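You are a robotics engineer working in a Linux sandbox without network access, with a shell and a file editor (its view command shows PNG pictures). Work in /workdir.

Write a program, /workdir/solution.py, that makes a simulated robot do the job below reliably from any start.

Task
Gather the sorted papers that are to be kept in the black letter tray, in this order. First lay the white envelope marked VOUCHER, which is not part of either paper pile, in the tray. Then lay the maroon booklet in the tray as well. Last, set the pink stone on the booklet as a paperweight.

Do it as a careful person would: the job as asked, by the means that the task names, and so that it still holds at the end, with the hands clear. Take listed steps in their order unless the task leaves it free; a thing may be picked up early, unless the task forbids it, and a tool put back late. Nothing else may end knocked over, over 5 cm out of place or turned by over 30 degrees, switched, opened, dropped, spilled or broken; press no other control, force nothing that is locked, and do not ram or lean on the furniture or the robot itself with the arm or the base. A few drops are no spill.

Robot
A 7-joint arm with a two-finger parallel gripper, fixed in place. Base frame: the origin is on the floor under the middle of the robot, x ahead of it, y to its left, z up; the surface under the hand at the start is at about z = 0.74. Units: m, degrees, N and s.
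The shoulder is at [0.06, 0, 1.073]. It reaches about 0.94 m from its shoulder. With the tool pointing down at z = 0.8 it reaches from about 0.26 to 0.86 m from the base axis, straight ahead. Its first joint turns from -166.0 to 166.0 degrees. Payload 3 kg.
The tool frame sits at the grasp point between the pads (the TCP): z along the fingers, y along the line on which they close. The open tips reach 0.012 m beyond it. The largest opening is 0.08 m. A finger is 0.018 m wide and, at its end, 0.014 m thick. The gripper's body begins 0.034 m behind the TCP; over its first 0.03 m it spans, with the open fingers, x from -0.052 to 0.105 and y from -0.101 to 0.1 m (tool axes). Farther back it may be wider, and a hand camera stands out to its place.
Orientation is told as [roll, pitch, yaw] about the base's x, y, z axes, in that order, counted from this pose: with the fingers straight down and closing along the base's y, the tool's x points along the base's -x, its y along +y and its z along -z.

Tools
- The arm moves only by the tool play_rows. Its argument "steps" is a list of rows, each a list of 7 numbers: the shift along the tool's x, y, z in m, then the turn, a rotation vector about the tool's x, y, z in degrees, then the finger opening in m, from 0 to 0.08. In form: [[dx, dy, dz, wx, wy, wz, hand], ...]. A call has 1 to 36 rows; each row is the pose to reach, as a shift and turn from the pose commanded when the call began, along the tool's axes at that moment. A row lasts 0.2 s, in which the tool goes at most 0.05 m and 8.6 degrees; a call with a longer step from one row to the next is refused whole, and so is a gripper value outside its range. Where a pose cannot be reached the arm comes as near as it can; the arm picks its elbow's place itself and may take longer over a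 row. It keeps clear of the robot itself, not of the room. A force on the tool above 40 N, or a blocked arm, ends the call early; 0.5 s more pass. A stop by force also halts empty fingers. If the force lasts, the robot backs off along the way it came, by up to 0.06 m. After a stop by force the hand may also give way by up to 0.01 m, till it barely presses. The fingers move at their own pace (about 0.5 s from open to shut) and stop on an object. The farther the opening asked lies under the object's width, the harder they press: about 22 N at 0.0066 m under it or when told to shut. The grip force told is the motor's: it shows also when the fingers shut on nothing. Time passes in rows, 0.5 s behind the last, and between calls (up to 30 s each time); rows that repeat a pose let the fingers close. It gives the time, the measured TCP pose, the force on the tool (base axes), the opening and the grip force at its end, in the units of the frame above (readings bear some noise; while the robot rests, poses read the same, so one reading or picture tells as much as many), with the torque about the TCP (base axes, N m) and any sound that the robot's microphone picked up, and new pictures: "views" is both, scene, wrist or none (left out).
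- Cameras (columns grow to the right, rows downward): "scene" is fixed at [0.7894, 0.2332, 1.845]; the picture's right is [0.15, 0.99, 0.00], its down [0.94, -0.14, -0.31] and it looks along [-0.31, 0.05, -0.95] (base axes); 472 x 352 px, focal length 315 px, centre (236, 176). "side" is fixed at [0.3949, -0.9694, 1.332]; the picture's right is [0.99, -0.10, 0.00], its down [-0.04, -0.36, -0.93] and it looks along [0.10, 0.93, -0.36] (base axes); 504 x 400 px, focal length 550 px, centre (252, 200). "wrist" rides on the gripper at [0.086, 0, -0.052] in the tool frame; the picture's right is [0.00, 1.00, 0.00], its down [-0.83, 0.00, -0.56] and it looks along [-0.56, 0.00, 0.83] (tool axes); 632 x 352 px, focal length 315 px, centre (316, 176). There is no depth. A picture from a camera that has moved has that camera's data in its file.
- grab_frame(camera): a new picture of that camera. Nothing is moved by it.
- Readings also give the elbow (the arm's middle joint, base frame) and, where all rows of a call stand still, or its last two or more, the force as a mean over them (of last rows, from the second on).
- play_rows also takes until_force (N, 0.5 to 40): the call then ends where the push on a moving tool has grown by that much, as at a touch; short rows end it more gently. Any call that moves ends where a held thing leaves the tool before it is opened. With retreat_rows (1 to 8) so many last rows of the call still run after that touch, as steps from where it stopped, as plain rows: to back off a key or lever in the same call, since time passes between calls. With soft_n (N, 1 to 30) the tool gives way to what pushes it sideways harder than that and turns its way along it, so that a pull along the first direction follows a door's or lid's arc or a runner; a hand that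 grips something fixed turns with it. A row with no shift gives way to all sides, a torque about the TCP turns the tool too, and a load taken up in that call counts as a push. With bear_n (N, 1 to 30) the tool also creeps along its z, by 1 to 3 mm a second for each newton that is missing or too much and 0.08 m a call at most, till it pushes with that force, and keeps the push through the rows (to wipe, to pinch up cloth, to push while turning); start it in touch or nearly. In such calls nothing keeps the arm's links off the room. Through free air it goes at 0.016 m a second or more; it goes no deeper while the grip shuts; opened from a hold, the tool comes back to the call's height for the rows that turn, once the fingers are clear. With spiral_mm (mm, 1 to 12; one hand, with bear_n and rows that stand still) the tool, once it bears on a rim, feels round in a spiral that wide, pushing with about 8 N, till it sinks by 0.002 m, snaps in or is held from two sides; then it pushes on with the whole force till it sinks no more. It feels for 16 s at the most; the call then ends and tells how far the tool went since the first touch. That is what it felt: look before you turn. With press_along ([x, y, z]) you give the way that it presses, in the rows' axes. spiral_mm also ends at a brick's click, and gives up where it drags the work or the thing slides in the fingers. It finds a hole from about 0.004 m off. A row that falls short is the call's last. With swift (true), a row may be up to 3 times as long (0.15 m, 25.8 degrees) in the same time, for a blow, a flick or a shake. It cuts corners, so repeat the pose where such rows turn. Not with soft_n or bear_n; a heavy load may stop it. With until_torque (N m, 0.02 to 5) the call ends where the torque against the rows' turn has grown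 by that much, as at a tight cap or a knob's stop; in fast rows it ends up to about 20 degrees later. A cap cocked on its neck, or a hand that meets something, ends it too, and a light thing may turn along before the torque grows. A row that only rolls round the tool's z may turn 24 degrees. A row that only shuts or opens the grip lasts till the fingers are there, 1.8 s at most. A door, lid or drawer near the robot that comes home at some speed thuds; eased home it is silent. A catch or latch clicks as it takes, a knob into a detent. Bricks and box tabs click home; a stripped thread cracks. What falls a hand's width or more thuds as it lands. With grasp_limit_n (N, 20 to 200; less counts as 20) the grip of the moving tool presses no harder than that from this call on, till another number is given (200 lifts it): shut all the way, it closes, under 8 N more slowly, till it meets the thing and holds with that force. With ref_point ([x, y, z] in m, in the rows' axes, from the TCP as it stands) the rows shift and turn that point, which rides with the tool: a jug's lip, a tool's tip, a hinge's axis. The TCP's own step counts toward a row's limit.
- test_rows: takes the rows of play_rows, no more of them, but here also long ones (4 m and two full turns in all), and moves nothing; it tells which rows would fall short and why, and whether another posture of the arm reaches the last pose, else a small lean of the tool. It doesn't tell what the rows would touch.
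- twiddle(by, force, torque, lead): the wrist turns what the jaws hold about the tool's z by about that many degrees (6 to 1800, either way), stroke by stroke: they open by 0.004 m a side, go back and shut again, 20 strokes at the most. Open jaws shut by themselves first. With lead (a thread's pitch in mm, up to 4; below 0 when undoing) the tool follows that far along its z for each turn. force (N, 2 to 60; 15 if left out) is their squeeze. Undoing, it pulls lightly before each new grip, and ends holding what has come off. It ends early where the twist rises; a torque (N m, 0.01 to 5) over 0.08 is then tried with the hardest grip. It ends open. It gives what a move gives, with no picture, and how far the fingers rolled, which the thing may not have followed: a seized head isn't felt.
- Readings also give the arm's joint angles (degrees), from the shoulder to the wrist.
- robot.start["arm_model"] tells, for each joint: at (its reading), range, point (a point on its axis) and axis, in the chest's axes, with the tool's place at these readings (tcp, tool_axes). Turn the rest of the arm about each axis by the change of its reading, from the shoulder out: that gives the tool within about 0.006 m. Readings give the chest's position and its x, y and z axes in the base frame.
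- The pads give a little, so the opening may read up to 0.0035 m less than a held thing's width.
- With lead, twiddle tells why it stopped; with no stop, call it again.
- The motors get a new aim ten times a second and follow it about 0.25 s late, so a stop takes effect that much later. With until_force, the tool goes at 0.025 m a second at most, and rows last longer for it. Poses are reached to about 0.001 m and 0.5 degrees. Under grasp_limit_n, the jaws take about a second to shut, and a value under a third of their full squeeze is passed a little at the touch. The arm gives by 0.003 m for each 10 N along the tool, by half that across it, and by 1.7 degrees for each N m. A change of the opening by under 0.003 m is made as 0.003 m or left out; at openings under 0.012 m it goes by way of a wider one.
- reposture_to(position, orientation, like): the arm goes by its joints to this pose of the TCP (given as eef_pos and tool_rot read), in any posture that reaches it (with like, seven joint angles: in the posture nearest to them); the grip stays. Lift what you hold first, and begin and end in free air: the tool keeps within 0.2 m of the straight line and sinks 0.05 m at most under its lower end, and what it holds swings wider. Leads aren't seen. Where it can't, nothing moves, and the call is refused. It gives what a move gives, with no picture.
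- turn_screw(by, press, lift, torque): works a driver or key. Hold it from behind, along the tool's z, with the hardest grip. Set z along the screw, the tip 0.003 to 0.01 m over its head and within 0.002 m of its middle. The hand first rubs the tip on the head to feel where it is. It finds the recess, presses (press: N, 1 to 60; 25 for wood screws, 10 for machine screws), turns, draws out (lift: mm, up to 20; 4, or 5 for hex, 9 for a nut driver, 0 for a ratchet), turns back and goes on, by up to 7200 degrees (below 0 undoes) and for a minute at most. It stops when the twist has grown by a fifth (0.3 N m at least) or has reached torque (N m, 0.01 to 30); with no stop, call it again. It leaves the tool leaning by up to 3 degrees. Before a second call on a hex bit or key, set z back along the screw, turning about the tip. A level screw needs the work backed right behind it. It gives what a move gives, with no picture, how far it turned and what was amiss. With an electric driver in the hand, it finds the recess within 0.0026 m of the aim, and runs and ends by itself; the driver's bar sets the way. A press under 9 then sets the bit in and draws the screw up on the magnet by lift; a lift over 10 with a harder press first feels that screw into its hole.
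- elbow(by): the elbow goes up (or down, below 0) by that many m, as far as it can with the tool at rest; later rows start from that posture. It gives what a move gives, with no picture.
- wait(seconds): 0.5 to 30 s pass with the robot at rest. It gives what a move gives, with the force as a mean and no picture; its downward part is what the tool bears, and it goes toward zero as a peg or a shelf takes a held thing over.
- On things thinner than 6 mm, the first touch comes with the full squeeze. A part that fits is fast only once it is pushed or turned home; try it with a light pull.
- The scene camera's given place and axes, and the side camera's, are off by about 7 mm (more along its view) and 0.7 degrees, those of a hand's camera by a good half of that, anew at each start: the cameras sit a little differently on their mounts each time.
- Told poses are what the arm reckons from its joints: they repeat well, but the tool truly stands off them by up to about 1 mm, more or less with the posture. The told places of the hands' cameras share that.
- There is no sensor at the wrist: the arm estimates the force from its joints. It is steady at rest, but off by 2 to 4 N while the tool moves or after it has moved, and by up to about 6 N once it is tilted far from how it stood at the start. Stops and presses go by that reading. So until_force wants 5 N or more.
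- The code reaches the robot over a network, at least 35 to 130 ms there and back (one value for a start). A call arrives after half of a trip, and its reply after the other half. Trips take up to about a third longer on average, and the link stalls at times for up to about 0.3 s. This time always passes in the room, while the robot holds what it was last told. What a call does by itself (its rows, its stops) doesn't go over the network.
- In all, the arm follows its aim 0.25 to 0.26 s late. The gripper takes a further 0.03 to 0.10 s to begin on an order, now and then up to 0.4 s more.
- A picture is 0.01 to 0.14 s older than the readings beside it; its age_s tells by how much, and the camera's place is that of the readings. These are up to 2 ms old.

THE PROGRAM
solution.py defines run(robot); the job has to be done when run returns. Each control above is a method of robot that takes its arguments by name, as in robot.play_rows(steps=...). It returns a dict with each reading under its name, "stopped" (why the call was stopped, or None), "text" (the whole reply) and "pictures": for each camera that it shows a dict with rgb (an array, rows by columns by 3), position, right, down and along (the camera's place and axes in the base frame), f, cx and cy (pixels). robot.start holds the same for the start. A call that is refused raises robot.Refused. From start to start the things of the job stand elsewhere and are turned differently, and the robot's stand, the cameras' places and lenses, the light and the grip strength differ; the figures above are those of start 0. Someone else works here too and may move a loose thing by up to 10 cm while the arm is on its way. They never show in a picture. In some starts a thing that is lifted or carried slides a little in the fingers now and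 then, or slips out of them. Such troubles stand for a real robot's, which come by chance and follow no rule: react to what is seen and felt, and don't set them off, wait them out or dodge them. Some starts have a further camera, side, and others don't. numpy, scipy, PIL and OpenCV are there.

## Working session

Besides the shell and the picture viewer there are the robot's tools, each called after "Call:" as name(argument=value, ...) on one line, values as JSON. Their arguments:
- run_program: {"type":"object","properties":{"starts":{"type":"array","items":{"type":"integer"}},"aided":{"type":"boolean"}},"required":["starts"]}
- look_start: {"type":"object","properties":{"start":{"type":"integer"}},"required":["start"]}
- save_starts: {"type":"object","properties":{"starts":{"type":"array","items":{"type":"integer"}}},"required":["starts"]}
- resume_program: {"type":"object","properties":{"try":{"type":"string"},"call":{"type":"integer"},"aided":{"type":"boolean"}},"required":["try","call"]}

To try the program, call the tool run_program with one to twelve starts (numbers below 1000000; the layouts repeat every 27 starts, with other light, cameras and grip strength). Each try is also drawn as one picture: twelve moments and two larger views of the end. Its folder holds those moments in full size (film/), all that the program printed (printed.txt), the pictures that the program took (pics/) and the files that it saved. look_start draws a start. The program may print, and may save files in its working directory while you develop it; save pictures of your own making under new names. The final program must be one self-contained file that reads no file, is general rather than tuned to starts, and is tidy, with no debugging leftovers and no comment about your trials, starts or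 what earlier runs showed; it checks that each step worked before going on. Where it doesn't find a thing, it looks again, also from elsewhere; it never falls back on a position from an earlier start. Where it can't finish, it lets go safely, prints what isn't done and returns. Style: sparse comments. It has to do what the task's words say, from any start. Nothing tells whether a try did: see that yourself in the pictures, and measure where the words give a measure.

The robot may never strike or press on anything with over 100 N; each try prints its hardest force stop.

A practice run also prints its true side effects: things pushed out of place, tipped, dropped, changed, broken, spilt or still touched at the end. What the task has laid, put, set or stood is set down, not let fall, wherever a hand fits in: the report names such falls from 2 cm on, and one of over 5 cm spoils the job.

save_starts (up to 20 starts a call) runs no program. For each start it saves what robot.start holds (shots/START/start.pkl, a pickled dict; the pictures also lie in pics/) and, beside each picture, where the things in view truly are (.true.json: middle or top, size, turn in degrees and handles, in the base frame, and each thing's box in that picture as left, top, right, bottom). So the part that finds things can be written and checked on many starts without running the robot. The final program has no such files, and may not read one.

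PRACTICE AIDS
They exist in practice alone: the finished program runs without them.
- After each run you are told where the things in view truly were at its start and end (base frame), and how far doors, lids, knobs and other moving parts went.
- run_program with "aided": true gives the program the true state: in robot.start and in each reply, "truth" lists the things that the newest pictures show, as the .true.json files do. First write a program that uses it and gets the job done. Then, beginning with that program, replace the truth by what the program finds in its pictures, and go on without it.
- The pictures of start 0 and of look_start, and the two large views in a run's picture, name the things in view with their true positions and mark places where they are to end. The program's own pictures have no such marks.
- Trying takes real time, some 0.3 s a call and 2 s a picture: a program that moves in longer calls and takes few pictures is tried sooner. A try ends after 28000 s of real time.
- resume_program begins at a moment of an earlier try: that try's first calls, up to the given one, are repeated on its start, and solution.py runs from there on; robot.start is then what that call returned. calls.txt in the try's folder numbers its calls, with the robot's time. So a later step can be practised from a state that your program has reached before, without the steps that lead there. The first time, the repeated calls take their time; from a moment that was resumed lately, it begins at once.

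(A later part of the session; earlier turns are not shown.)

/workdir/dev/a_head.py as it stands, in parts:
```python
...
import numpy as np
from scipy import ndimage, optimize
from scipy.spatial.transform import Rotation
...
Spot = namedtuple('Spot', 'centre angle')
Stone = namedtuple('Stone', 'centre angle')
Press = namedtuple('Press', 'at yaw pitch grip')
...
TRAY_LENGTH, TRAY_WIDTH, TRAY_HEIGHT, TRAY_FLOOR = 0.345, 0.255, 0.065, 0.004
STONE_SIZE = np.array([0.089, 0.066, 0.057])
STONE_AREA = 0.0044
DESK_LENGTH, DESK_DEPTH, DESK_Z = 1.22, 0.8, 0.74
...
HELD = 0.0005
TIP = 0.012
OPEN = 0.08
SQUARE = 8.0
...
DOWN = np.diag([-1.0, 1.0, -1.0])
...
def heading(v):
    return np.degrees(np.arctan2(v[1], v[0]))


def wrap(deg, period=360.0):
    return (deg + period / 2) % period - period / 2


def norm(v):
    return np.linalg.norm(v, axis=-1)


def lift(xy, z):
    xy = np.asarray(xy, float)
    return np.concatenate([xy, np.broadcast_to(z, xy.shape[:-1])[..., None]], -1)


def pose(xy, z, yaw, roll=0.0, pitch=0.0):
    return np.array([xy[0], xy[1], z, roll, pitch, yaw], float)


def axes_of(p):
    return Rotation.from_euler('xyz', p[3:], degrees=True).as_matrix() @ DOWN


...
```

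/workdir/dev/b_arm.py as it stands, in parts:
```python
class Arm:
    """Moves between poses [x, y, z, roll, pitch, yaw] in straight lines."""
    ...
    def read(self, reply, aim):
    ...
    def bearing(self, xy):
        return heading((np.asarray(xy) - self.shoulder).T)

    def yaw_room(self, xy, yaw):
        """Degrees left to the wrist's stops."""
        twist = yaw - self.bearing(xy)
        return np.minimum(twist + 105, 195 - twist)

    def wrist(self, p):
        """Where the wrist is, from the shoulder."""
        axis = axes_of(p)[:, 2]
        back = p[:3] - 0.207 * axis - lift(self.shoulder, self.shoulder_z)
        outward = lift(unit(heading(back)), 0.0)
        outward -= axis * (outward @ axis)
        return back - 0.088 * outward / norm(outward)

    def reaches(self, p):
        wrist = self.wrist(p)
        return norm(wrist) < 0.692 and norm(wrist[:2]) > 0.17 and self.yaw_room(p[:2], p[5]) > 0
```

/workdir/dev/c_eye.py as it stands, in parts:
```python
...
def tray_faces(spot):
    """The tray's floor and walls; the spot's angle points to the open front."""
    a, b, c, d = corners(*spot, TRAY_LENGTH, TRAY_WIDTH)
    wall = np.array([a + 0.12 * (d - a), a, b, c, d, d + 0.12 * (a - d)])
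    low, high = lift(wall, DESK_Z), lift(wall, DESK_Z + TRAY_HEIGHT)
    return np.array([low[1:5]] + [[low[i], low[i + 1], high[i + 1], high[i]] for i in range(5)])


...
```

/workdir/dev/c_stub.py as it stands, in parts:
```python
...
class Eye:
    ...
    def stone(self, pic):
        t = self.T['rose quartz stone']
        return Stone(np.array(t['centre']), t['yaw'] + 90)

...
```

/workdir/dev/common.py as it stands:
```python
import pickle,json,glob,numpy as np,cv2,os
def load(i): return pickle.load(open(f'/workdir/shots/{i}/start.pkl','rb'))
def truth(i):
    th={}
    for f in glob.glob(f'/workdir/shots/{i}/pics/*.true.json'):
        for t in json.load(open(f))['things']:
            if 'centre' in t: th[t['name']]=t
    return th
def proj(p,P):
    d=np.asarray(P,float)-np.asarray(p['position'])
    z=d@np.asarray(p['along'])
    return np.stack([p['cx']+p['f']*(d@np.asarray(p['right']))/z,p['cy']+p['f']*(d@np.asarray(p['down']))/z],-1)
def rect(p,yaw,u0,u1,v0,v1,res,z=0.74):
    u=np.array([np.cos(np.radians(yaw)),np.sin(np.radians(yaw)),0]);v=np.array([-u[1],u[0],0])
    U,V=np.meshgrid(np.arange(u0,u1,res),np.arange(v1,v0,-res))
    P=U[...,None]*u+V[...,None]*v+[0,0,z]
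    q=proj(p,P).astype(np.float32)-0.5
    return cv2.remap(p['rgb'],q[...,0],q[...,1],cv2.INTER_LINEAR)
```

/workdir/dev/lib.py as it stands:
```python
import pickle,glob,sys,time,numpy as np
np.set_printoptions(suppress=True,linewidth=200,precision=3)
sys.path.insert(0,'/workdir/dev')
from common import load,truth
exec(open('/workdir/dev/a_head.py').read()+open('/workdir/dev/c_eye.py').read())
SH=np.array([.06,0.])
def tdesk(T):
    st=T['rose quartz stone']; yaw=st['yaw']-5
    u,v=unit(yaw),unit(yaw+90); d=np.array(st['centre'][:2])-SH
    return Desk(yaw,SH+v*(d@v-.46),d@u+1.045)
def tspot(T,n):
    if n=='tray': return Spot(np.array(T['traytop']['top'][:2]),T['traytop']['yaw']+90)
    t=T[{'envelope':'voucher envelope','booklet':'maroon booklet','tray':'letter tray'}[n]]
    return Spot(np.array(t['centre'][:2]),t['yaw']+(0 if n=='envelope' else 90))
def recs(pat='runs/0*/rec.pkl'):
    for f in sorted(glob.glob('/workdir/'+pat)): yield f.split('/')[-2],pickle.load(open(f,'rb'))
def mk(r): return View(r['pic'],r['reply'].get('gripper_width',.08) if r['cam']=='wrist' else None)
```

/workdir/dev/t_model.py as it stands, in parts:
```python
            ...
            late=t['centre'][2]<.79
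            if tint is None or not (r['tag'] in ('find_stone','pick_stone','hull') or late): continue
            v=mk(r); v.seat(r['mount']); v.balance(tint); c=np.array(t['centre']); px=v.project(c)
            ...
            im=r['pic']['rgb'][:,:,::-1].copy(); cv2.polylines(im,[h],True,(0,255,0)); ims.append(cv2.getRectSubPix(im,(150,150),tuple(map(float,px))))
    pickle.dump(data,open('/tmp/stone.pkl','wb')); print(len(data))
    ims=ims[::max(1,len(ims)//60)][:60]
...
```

View /tmp/m.png

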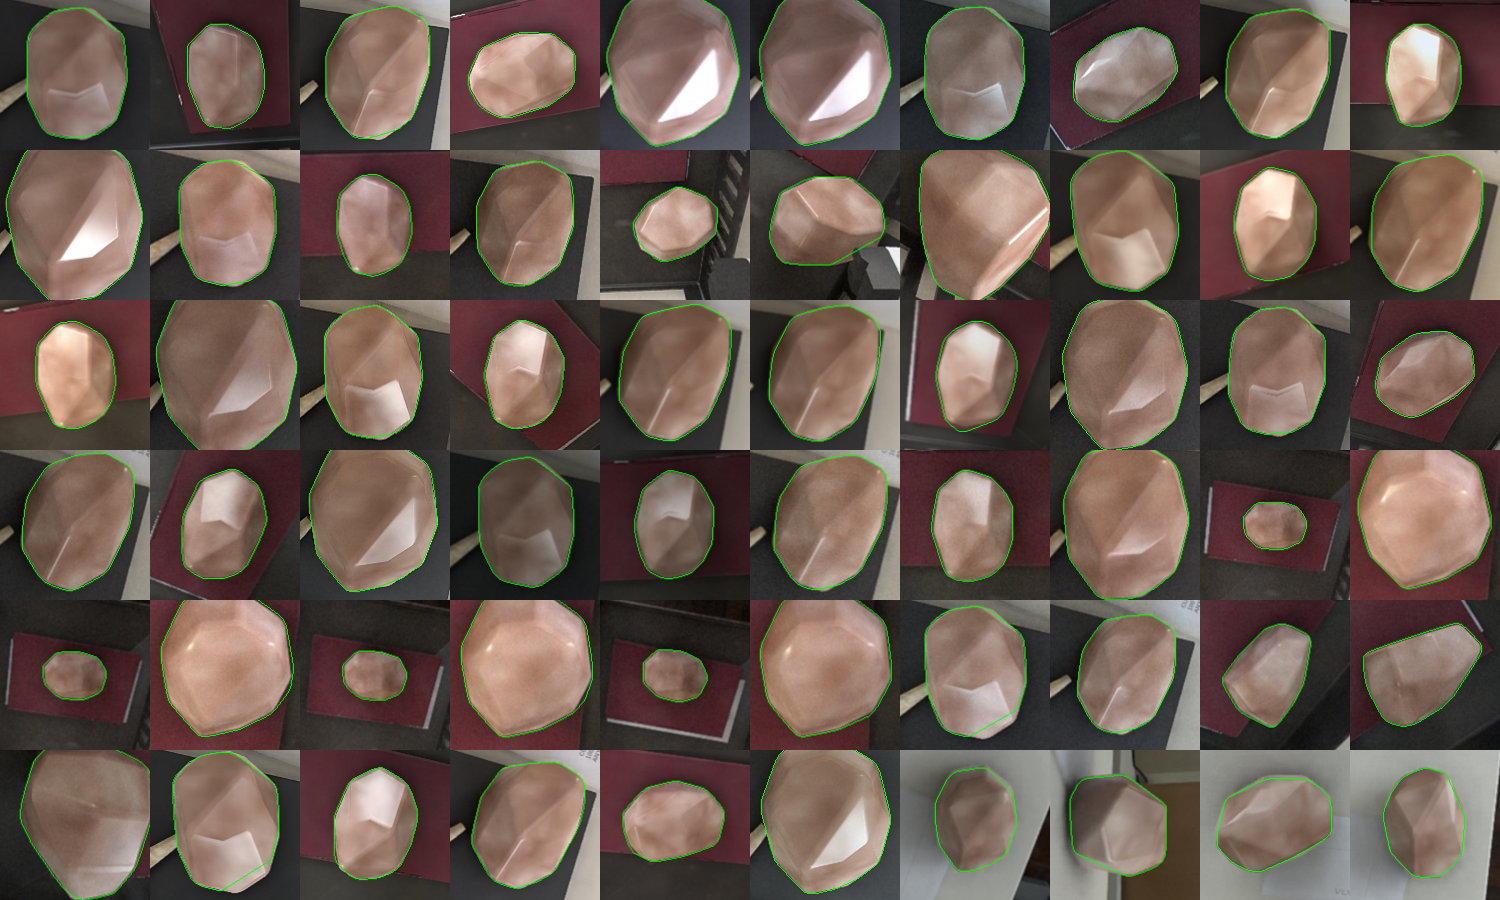

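```bash
cd /workdir/dev; cat > t_model2.py <<'E'
from lib import *
from scipy.spatial import ConvexHull
data=pickle.load(open('/tmp/stone.pkl','rb'))
occ=np.load('/tmp/occ.npy'); g=np.stack(np.meshgrid(np.arange(-50,51),np.arange(-40,41),np.arange(-34,35),indexing='ij'),-1)
p=g[occ].astype(float); p=p[ConvexHull(p).vertices]*[1.03,1.03,1.0]
dirs=Rotation.random(1500,random_state=1).apply([0,0,1]); full=(p@dirs.T).max(0)
idx=list(p.argmax(0))+list(p.argmin(0))
NV=int(sys.argv[1])
while len(idx)<NV:
    cur=(p[idx]@dirs.T).max(0); idx.append(np.maximum(p@dirs.T-cur,0).sum(1).argmax())
V=p[idx]
views=[]
for d in data:
    if d['t']['tilt']>3: continue
    R=Rotation.from_euler('z',d['t']['yaw']+90,degrees=True).as_matrix(); n,b=d['pl']
    views.append((n@R,1000*(b-n@d['t']['centre']),3.0 if d['tag']=='hull' else 1.0))
N=np.array([v[0] for v in views]); B=np.array([v[1] for v in views]); W0=np.array([v[2] for v in views])[:,None]
t=np.zeros((len(N),3))
for it in range(300):
    h=N@V.T; k=h.argmax(2); r=B-h.max(2)-(N*t[:,None]).sum(2); w=W0/(1+(r/0.8)**2)
    t+=np.linalg.solve(np.einsum('vk,vki,vkj->vij',w,N,N)+1.0*np.eye(3),(np.einsum('vk,vki->vi',w*r,N)-1.0*t)[...,None])[...,0]
    r=B-h.max(2)-(N*t[:,None]).sum(2)
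    for j in range(NV):
        m=k==j; A=N[m]; V[j]+=0.5*np.linalg.solve(A.T@(A*w[m][:,None])+3*np.eye(3),A.T@(w*r)[m])
    V[:,2]=np.maximum(V[:,2],-28.5)
print('resid',np.percentile(np.abs(r),[50,80,95]),'t',t.std(0),t.mean(0),V.min(0),V.max(0))
V=V.round(); V=V[ConvexHull(V).vertices]; V=V[np.argsort(V[:,2])]; print(V.astype(int).tolist()); np.save('/tmp/V.npy',V/1000)
E
python3 t_model2.py 22; python3 t_model2.py 30
cat > t_model3.py <<'E'
from lib import *
import itertools
data=pickle.load(open('/tmp/stone.pkl','rb')); V=np.load('/tmp/V.npy')
def fit(n,b,turns,free):
    solve=np.linalg.pinv(n); rng=np.random.default_rng(0)
    for spread in (0.15,0.08,0.04,0.02,0.01,0):
        room=b-(V@np.swapaxes(n@turns.as_matrix(),1,2)).max(1)
        centres=room@solve.T; miss=np.abs(room-centres@n.T).mean(1)
        best=np.argsort(miss)[:40]
        if spread: turns=Rotation.from_rotvec(rng.normal(0,spread,(800,3))*free)*turns[np.tile(best,20)]
    return turns[best[0]],centres[best[0]],miss[best[0]]
for (name,t),grp in itertools.groupby([d for d in data if d['tag']=='find_stone'],lambda d:(d['name'],d['t'])):
    grp=list(grp)[-2:]
    if len(grp)<2: continue
    n=np.concatenate([d['pl'][0] for d in grp]); b=np.concatenate([d['pl'][1] for d in grp]); t0=time.time()
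    R,c,m=fit(n,b,Rotation.from_euler('z',np.arange(0,360,5)[:,None],degrees=True),[0,0,1])
    R2,c2,m2=fit(n,b,Rotation.random(5000,random_state=0),1)
    print(name,'tilt',t['tilt'],'up: err',((c-t['centre'])*1000).round(),'%.0f %.2f'%(wrap(heading(R.apply([1,0,0]))-t['yaw']-90),m*1000),'free: tilt %.0f %.2f'%(np.degrees(np.arccos(R2.as_matrix()[2,2])),m2*1000),((c2-t['centre'])*1000).round())
print(time.time()-t0)
E
python3 t_model3.py
```

```text
resid [0.359 0.807 1.671] t [0.73  0.809 1.067] [ 0.    -0.     0.001] [-43.413 -33.019 -28.305] [42.749 31.634 27.386]
[[34, -3, -28], [-34, 6, -28], [16, -22, -28], [-29, -17, -27], [-17, 28, -27], [14, 22, -27], [40, 6, -18], [-43, -6, -9], [-29, -26, -7], [37, 18, -5], [43, -7, -3], [14, 32, -1], [28, -28, -1], [-17, 31, -1], [-1, -33, 2], [-39, 16, 3], [-4, -17, 20], [39, -2, 22], [24, 22, 22], [27, -23, 24], [33, -17, 26], [-10, 10, 27]]
resid [0.315 0.702 1.418] t [0.736 0.824 1.148] [-0.001  0.     0.001] [-43.407 -32.753 -28.232] [42.744 31.983 27.794]
[[34, -3, -28], [17, -22, -28], [-35, 6, -28], [-17, 28, -27], [14, 22, -27], [-30, -17, -27], [-11, -23, -26], [40, 6, -19], [-43, -6, -9], [-30, -26, -8], [37, 19, -5], [9, 32, -4], [43, -7, -4], [-26, -26, -3], [28, -28, -2], [-3, -33, -1], [-17, 31, -1], [15, 31, 0], [-39, 15, 3], [3, -32, 8], [36, 11, 19], [24, 23, 20], [39, -6, 22], [-4, -15, 22], [27, -23, 24], [19, 22, 25], [-13, 12, 26], [32, -18, 26], [-8, 9, 28]]
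012_start41 tilt 0 up: err [-0. -0. -2.] -0 0.39 free: tilt 1 0.38 [-0. -0. -2.]
012_start42 tilt 0 up: err [ 0.  0. -1.] -0 0.41 free: tilt 0 0.41 [ 0.  0. -1.]
012_start43 tilt 0 up: err [-1.  0. -2.] 1 0.36 free: tilt 1 0.35 [-1.  1. -2.]
012_start43 tilt 0 up: err [-1. -0. -2.] 1 0.34 free: tilt 2 0.31 [-1. -0. -3.]
012_start44 tilt 0 up: err [-1.  0. -2.] 1 0.34 free: tilt 1 0.32 [-1.  0. -2.]
012_start45 tilt 0 up: err [ 0. -0. -0.] -1 0.49 free: tilt 3 0.44 [ 0.  0. -1.]
012_start46 tilt 0 up: err [-0.  0. -1.] 1 0.42 free: tilt 2 0.38 [-0.  0. -2.]
012_start47 tilt 0 up: err [ 2. -1. -0.] 0 0.41 free: tilt 1 0.40 [ 1. -1. -0.]
012_start48 tilt 0 up: err [-0.  1. -2.] 0 0.36 free: tilt 1 0.36 [-0.  1. -2.]
012_start48 tilt 128 up: err [-2. -2.  6.] -176 2.24 free: tilt 129 0.63 [-0. -0. -1.]
012_start49 tilt 0 up: err [ 0. -0. -0.] 1 0.34 free: tilt 1 0.33 [ 1. -0. -0.]
012_start50 tilt 0 up: err [-0.  0. -3.] 1 0.46 free: tilt 2 0.43 [-0.  0. -4.]
012_start51 tilt 0 up: err [ 0. -0. -1.] -0 0.36 free: tilt 1 0.36 [ 0. -0. -1.]
012_start52 tilt 0 up: err [-1.  0.  1.] 0 0.39 free: tilt 2 0.35 [-1.  0.  2.]
014_start53 tilt 0 up: err [-1.  1. -1.] 1 0.42 free: tilt 1 0.41 [-1.  1. -1.]
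014_start53 tilt 0 up: err [-2.  1. -1.] 1 0.41 free: tilt 2 0.40 [-2.  1. -1.]
014_start54 tilt 0 up: err [-2. -1.  0.] 1 0.32 free: tilt 1 0.30 [-2. -1.  0.]
014_start55 tilt 0 up: err [ 1.  1. -2.] 1 0.37 free: tilt 2 0.34 [ 1.  1. -2.]
014_start56 tilt 0 up: err [ 1.  1. -1.] 0 0.48 free: tilt 1 0.45 [ 0.  1. -2.]
014_start57 tilt 0 up: err [ 1.  1. -0.] 0 0.39 free: tilt 1 0.38 [ 1.  1. -0.]
014_start58 tilt 0 up: err [ 1. -0. -1.] 1 0.37 free: tilt 2 0.35 [ 1. -0. -2.]
014_start59 tilt 0 up: err [ 0. -0.  1.] -1 0.66 free: tilt 2 0.61 [ 0. -0.  1.]
014_start60 tilt 0 up: err [-0.  0.  0.] 0 0.36 free: tilt 1 0.33 [-1.  0.  0.]
014_start60 tilt 0 up: err [-0.  2. -0.] -0 0.70 free: tilt 4 0.58 [-0.  2. -1.]
014_start60 tilt 0 up: err [-1.  1.  1.] 0 0.71 free: tilt 4 0.63 [-1.  1.  0.]
014_start60 tilt 0 up: err [-1.  1.  1.] 1 0.72 free: tilt 5 0.62 [-1.  1. -0.]
014_start60 tilt 0 up: err [-0.  2.  1.] -0 0.77 free: tilt 3 0.72 [-0.  2.  1.]
014_start61 tilt 0 up: err [-0. -0. -2.] 1 0.39 free: tilt 2 0.35 [-0.  0. -2.]
014_start61 tilt 85 up: err [ 2. -3.  2.] 51 2.41 free: tilt 87 0.71 [0. 1. 1.]
014_start62 tilt 0 up: err [ 0.  1. -2.] -2 0.81 free: tilt 1 0.80 [ 0.  1. -2.]
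014_start63 tilt 0 up: err [-0. -1. -1.] 1 0.29 free: tilt 1 0.27 [-0. -1. -1.]
014_start64 tilt 0 up: err [ 1. -1. -1.] 1 0.43 free: tilt 1 0.42 [ 1. -1. -1.]
017_start58 tilt 0 up: err [ 0. -0. -2.] 0 0.38 free: tilt 2 0.36 [ 0. -0. -2.]
017_start58 tilt 0 up: err [ 0. -0. -1.] 2 0.34 free: tilt 2 0.31 [ 0. -0. -1.]
017_start58 tilt 0 up: err [-0. -1. -2.] 2 0.42 free: tilt 2 0.39 [-0. -1. -2.]
017_start59 tilt 0 up: err [0. 0. 0.] -2 0.75 free: tilt 2 0.71 [0. 0. 0.]
017_start59 tilt 0 up: err [ 1. -1.  0.] -0 0.36 free: tilt 2 0.33 [ 1. -1.  0.]
017_start59 tilt 0 up: err [ 0. -1. -0.] 1 0.48 free: tilt 1 0.46 [ 0. -1. -0.]
017_start60 tilt 0 up: err [-1.  0.  2.] 1 0.39 free: tilt 1 0.37 [-1.  0.  2.]
017_start60 tilt 0 up: err [-0.  0. -1.] 1 0.41 free: tilt 2 0.39 [-0.  0. -1.]
017_start60 tilt 0 up: err [-1.  0.  0.] 1 0.40 free: tilt 1 0.39 [-1.  0.  0.]
017_start61 tilt 0 up: err [ 1. -0. -4.] 1 0.61 free: tilt 2 0.59 [ 1. -0. -4.]
017_start61 tilt 0 up: err [-1. -0. -2.] 2 0.37 free: tilt 1 0.35 [-1.  0. -2.]
017_start61 tilt 0 up: err [-1. -1. -2.] -0 0.39 free: tilt 3 0.35 [-1. -1. -2.]
0.07843971252441406
```

```bash
cd /workdir/dev; python3 t_model2.py 22 | head -1; python3 t_model3.py | awk '{print $3, $(NF-4), $(NF-3)}' | sort | uniq | tr '\n' ';' | cut -c1-900; python3 - <<'E'
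import numpy as np
from scipy.spatial import ConvexHull
V=np.load('/tmp/V.npy')*1000; H=ConvexHull(V); T=V[H.simplices]; vol=np.abs(np.linalg.det(T))/6
com=(vol[:,None]*T.sum(1)/4).sum(0)/vol.sum(); print(com,vol.sum()); print((V-com.round()).astype(int).tolist())
E
```

```text
resid [0.359 0.807 1.671] t [0.73  0.809 1.067] [ 0.    -0.     0.001] [-43.413 -33.019 -28.305] [42.749 31.634 27.386]
0 0.42 [;0 0.43 [;0 0.44 [;0 0.46 [;0 0.47 [;0 0.51 [;0 0.52 [;0 0.55 [;0 0.57 [;0 0.58 [;0 0.60 [;0 0.61 [;0 0.63 [;0 0.70 [;0 0.83 [;0 0.87 [;0 1 0.42;0 1 0.45;0 1 0.46;0 1 0.47;0 1 0.49;0 1 0.50;0 1 0.51;0 1 0.80;0 2 0.43;0 2 0.47;0 2 0.49;0 2 0.53;0 2 0.54;0 2 0.69;0 3 0.49;0 3 0.68;0 3 0.69;128 129 0.75;85 85 0.76;
[ 2.86594102  0.4456456  -3.29272241] 161977.8333333333
[[31, -3, -25], [-37, 6, -25], [13, -22, -25], [-32, -17, -24], [-20, 28, -24], [11, 22, -24], [37, 6, -15], [-46, -6, -6], [-32, -26, -4], [34, 18, -2], [40, -7, 0], [11, 32, 2], [25, -28, 2], [-20, 31, 2], [-4, -33, 5], [-42, 16, 6], [-7, -17, 23], [36, -2, 25], [21, 22, 25], [24, -23, 27], [30, -17, 29], [-13, 10, 30]]awk: cmd. line:1: (FILENAME=- FNR=45) fatal: attempt to access field -3
```

```bash
cd /workdir/dev; cp -r /workdir/dev /tmp/dev_backup_1; python3 - <<'E'
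p='a_head.py'; s=open(p).read()
s=s.replace("Stone = namedtuple('Stone', 'centre angle')","Stone = namedtuple('Stone', 'centre axes')")
s=s.replace("""STONE_SIZE = np.array([0.089, 0.066, 0.057])
""","""# The stone's corners about its centre of mass, as it stands on its flat base.
STONE_SHAPE = np.array([
    [31, -3, -25], [-37, 6, -25], [13, -22, -25], [-32, -17, -25], [-20, 28, -25], [11, 22, -25], [37, 6, -15],
    [-46, -6, -6], [-32, -26, -4], [34, 18, -2], [40, -7, 0], [11, 32, 2], [25, -28, 2], [-20, 31, 2], [-4, -33, 5],
    [-42, 16, 6], [-7, -17, 23], [36, -2, 25], [21, 22, 25], [24, -23, 27], [30, -17, 30], [-13, 10, 31]]) / 1000
""")
s=s.replace("TIP = 0.012\n","TIP, PALM = 0.012, -0.034\n")
s=s.replace("""    return Rotation.from_euler('xyz', p[3:], degrees=True).as_matrix() @ DOWN
""","""    return Rotation.from_euler('xyz', p[..., 3:], degrees=True).as_matrix() @ DOWN


def tilt(axes):
    return np.degrees(np.arccos(np.clip(axes[..., 2, 2], -1, 1)))


def foot(stone):
    return stone.centre[2] + (STONE_SHAPE @ stone.axes[2]).min()
""")
open(p,'w').write(s)
E
cat > d_stone.py <<'E'


class StonePlanner:
    """Chooses a grip on the stone and a way to set it down that leaves it as upright as it can."""

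    ATTITUDES = np.array([pose([0, 0], 0, 0, roll, pitch) for roll in range(-20, 21, 5) for pitch in range(-20, 41, 5)])
    # Boxes round the open fingers, the body and the camera: x from, x to, half the y span, front z.
    HAND = np.array([[-0.01, 0.01, 0.055, TIP], [-0.052, 0.052, 0.101, PALM], [0.0, 0.105, 0.05, PALM]])

    def __init__(self, arm, tray):
        self.arm = arm
        rim = tray_faces(tray)[1:, 2:]
        rim = np.linspace(rim[:, 0], rim[:, 1], 50).reshape(-1, 3)
        self.walls = np.vstack([rim, rim - [0, 0, TRAY_HEIGHT / 2]])

    def floor_room(self, axes):
        """How far the hand's lowest point lies above the tool point."""
        x0, x1, half, front = self.HAND.T
        x, y, z = axes[..., 2, :].T[..., None]
        return (np.minimum(x0 * x, x1 * x) - half * np.abs(y) + front * z).min(-1)

    def strain(self, p):
        """How awkward a pose is for the arm and among the tray's walls; infinite if it can't be taken."""
        x0, x1, half, front = self.HAND.T
        x, y, z = ((self.walls - p[:3]) @ axes_of(p)).T[..., None]
        room = np.max([x0 - x, x - x1, np.abs(y) - half, z - front], axis=0).min()
        if room < 0.003 or not self.arm.reaches(p) or self.arm.yaw_room(p[:2], p[5]) < 10:
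            return np.inf
        return 30 * max(0.02 - room, 0) + 5 * max(0.3 - norm(self.arm.wrist(p)[:2]), 0)

    def grips(self, stone):
        """Poses that take the stone as deep as the palm allows, and how far its bulges lie off the pads."""
        poses = (self.ATTITUDES[:, None] + np.arange(0, 360, 3)[:, None] * np.eye(6)[5]).reshape(-1, 6)
        axes = axes_of(poses)
        x, y, z = np.moveaxis(STONE_SHAPE @ stone.axes.T @ axes, -1, 0)
        depth = np.minimum(z.min(1) - PALM - 0.002, 0.002)
        poses[:, :3] = stone.centre + axes[..., 1] * (y.max(1) + y.min(1))[:, None] / 2 + axes[..., 2] * depth[:, None]
        poses[:, 5] = self.arm.bearing(stone.centre[:2]) + 45 + wrap(poses[:, 5] - self.arm.bearing(stone.centre[:2]) - 45)
        width = np.ptp(y, axis=1)
        off = sum(np.hypot((w * x).sum(1), (w * z).sum(1) - depth) for w in special.softmax([y / 0.002, -y / 0.002], -1))
        fit = (width < 0.072) & (poses[:, 2] + self.floor_room(axes) > foot(stone) + 0.002)
        return poses[fit], (off / 0.04 + width / 0.01)[fit]

    def plan(self, stone, target, roll_it):
        """The hand's poses to take the stone and to set it on the target point, or None."""
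        picks, weakness = self.grips(stone)
        held = np.swapaxes(axes_of(picks), 1, 2) @ stone.axes
        offsets = ((stone.centre - picks[:, :3])[:, None] @ axes_of(picks))[:, 0]
        hands = axes_of(self.ATTITUDES)
        ends = hands @ held[:, None]
        heights = -(ends[..., 2, :] @ STONE_SHAPE.T).min(-1) - offsets @ hands[:, 2].T
        cost = (weakness + np.abs(picks[:, 3:5]) @ [0.02, 0.01])[:, None] + tilt(ends) * (0.1 if roll_it else 0.02)
        if not roll_it:
            cost[norm(picks[:, None, 3:5] - self.ATTITUDES[:, 3:5]) > 0] = np.inf
        cost[heights + self.floor_room(hands) < 0.002] = np.inf
        best = np.inf, None
        for i in np.argsort(cost.min(1)):
            pick_cost = self.strain(picks[i]) if cost[i].min() < best[0] else np.inf
            for j in np.argsort(cost[i])[:5]:
                for change in range(-180, 181, 10) if pick_cost + cost[i, j] < best[0] else ():
                    put = pose([0, 0], 0, picks[i, 5] + change, *self.ATTITUDES[j, 3:5])
                    put[:3] = lift(target[:2] - axes_of(put)[:2] @ offsets[i], target[2] + heights[i, j])
                    total = pick_cost + cost[i, j] + abs(change) / 400 + self.strain(put)
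                    if total < best[0]:
                        best = total, (picks[i], put)
        return best[1]
E
sed -i 's/from scipy import ndimage, optimize/from scipy import ndimage, optimize, special/' a_head.py
cat > t_right.py <<'E'
from lib import *
exec(open('b_arm.py').read()+open('d_stone.py').read())
from scipy.spatial import ConvexHull
arm=Arm.__new__(Arm); arm.shoulder=SH; arm.shoulder_z=1.073
H=ConvexHull(STONE_SHAPE); Nf=H.equations[:,:3]; hf=-H.equations[:,3]
def settle(A):
    d=-A[2].copy()
    for k in range(3000):
        v=STONE_SHAPE[(STONE_SHAPE@d).argmax()]; d-=0.1*(v-d*(v@d)); d/=norm(d)
    f=(Nf@d).argmax()
    return Rotation.align_vectors([[0,0,-1]],[A@Nf[f]])[0].as_matrix()@A,f
P=StonePlanner(arm,Spot(np.array([.33,.35]),140.))
def at(xy,z,A): return Stone(lift(xy,z-(STONE_SHAPE@A[2]).min()),A)
for xy,yaw in (([.312,.817],50),([.312,.746],50),([.383,.746],50),([.347,.782],50),([.698,.307],5),([.749,.407],5),([.35,.711],50),([.312,.746],230),([.312,.746],120)):
    t0=time.time(); r=P.plan(at(xy,.775,Rotation.from_euler('z',yaw,degrees=True).as_matrix()),np.array([.30,.31,.75]),False); print(r,round(time.time()-t0,1))
seen={}
for A in Rotation.random(150,random_state=2).as_matrix():
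    A,f=settle(A); k=round(tilt(A)); seen.setdefault(k,[A,0]); seen[k][1]+=1
for k,(A,n) in sorted(seen.items()):
    out=[]
    for it in range(6):
        if tilt(A)<10: break
        s=at([.55,0.0],.74,A); t0=time.time(); r=P.plan(s,np.array([.55,0,.74]),True)
        if r is None: out.append('none'); break
        B=axes_of(r[1])@axes_of(r[0]).T@A; A,f=settle(B); w=np.ptp(STONE_SHAPE@s.axes.T@axes_of(r[0])[:,1])
        out.append(f'{r[0][3:5]}{r[1][3:5]} w{w*1000:.0f} {tilt(B):.0f}->{tilt(A):.0f} ({time.time()-t0:.1f}s)')
    print(k,n,' | '.join(out))
E
python3 t_right.py
```

```text
(array([  0.312,   0.816,   0.801,   0.   ,  35.   , 231.   ]), array([ 0.3  ,  0.311,  0.776,  0.   , 35.   , 81.   ])) 0.4
(array([  0.312,   0.746,   0.8  ,   0.   ,   5.   , 231.   ]), array([  0.3  ,   0.31 ,   0.775,   0.   ,   5.   , 231.   ])) 0.1
(array([  0.383,   0.745,   0.801,   0.   ,  15.   , 231.   ]), array([ 0.3  ,  0.311,  0.776,  0.   , 15.   , 61.   ])) 0.7
(array([  0.347,   0.781,   0.801,   0.   , -20.   ,  51.   ]), array([  0.3  ,   0.311,   0.776,   0.   , -20.   , 211.   ])) 0.5
(array([  0.698,   0.306,   0.8  ,   0.   ,  -5.   , 186.   ]), array([  0.3  ,   0.31 ,   0.775,   0.   ,  -5.   , 226.   ])) 0.5
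(array([  0.749,   0.407,   0.801,   0.   ,  15.   , 183.   ]), array([ 0.3  ,  0.31 ,  0.776,  0.   , 15.   , 63.   ])) 0.7
(array([  0.35 ,   0.711,   0.799,   0.   ,   0.   , 231.   ]), array([  0.3  ,   0.31 ,   0.774,   0.   ,   0.   , 231.   ])) 0.1
(array([  0.312,   0.746,   0.8  ,   0.   ,   5.   , 231.   ]), array([  0.3  ,   0.31 ,   0.775,   0.   ,   5.   , 231.   ])) 0.1
(array([  0.312,   0.746,   0.8  ,   0.   ,  -5.   , 120.   ]), array([  0.3  ,   0.31 ,   0.775,   0.   ,  -5.   , 230.   ])) 0.3
0 22 
44 1 [20. -5.][-10.  30.] w64 1->0 (0.2s)
59 1 [-15.  40.][ 10. -15.] w66 1->0 (0.5s)
65 9 [-20. -20.][15. 35.] w65 4->0 (0.2s)
67 13 [-15.   0.][20. 25.] w63 27->0 (0.2s)
70 6 [-20.  20.][ 20. -15.] w67 21->0 (0.2s)
72 13 [ 15. -10.][-15.  40.] w70 16->0 (0.2s)
74 4 [-15. -15.][20. 30.] w62 25->0 (0.1s)
84 5 [-20.  15.][ 20. -20.] w70 35->0 (0.3s)
85 3 [  0. -20.][-20.  40.] w62 34->0 (0.3s)
95 4 [20. 40.][-20. -20.] w64 26->0 (0.3s)
96 5 [ 20. -20.][-20.  40.] w61 26->0 (0.4s)
98 2 [ 20. -20.][-20.  40.] w68 33->0 (0.2s)
102 8 [-20. -20.][20. 35.] w64 39->0 (0.2s)
108 3 [-20.  40.][ 20. -20.] w66 39->0 (0.2s)
114 6 [  0. -20.][-20.  40.] w62 61->85 (0.1s) | [  0. -20.][-20.  40.] w62 34->0 (0.3s)
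126 9 [-15. -20.][20. 40.] w69 62->67 (0.1s) | [20. 15.][-20. -10.] w63 22->0 (0.2s)
127 8 [-15.  40.][ 20. -20.] w61 64->85 (0.2s) | [ 0. 40.][ 20. -20.] w63 33->0 (0.3s)
135 18 [-15. -20.][20. 40.] w63 68->59 (0.2s) | [  5. -20.][ 5. 40.] w65 1->0 (0.5s)
159 4 [-15. -20.][20. 40.] w63 94->135 (0.2s) | [  0. -20.][20. 40.] w61 74->59 (0.2s) | [-15.  40.][ 10. -15.] w66 1->0 (0.5s)
169 6 [-20. -20.][20. 40.] w64 101->96 (0.2s) | [-15.  40.][ 20. -20.] w61 28->0 (0.3s)
```

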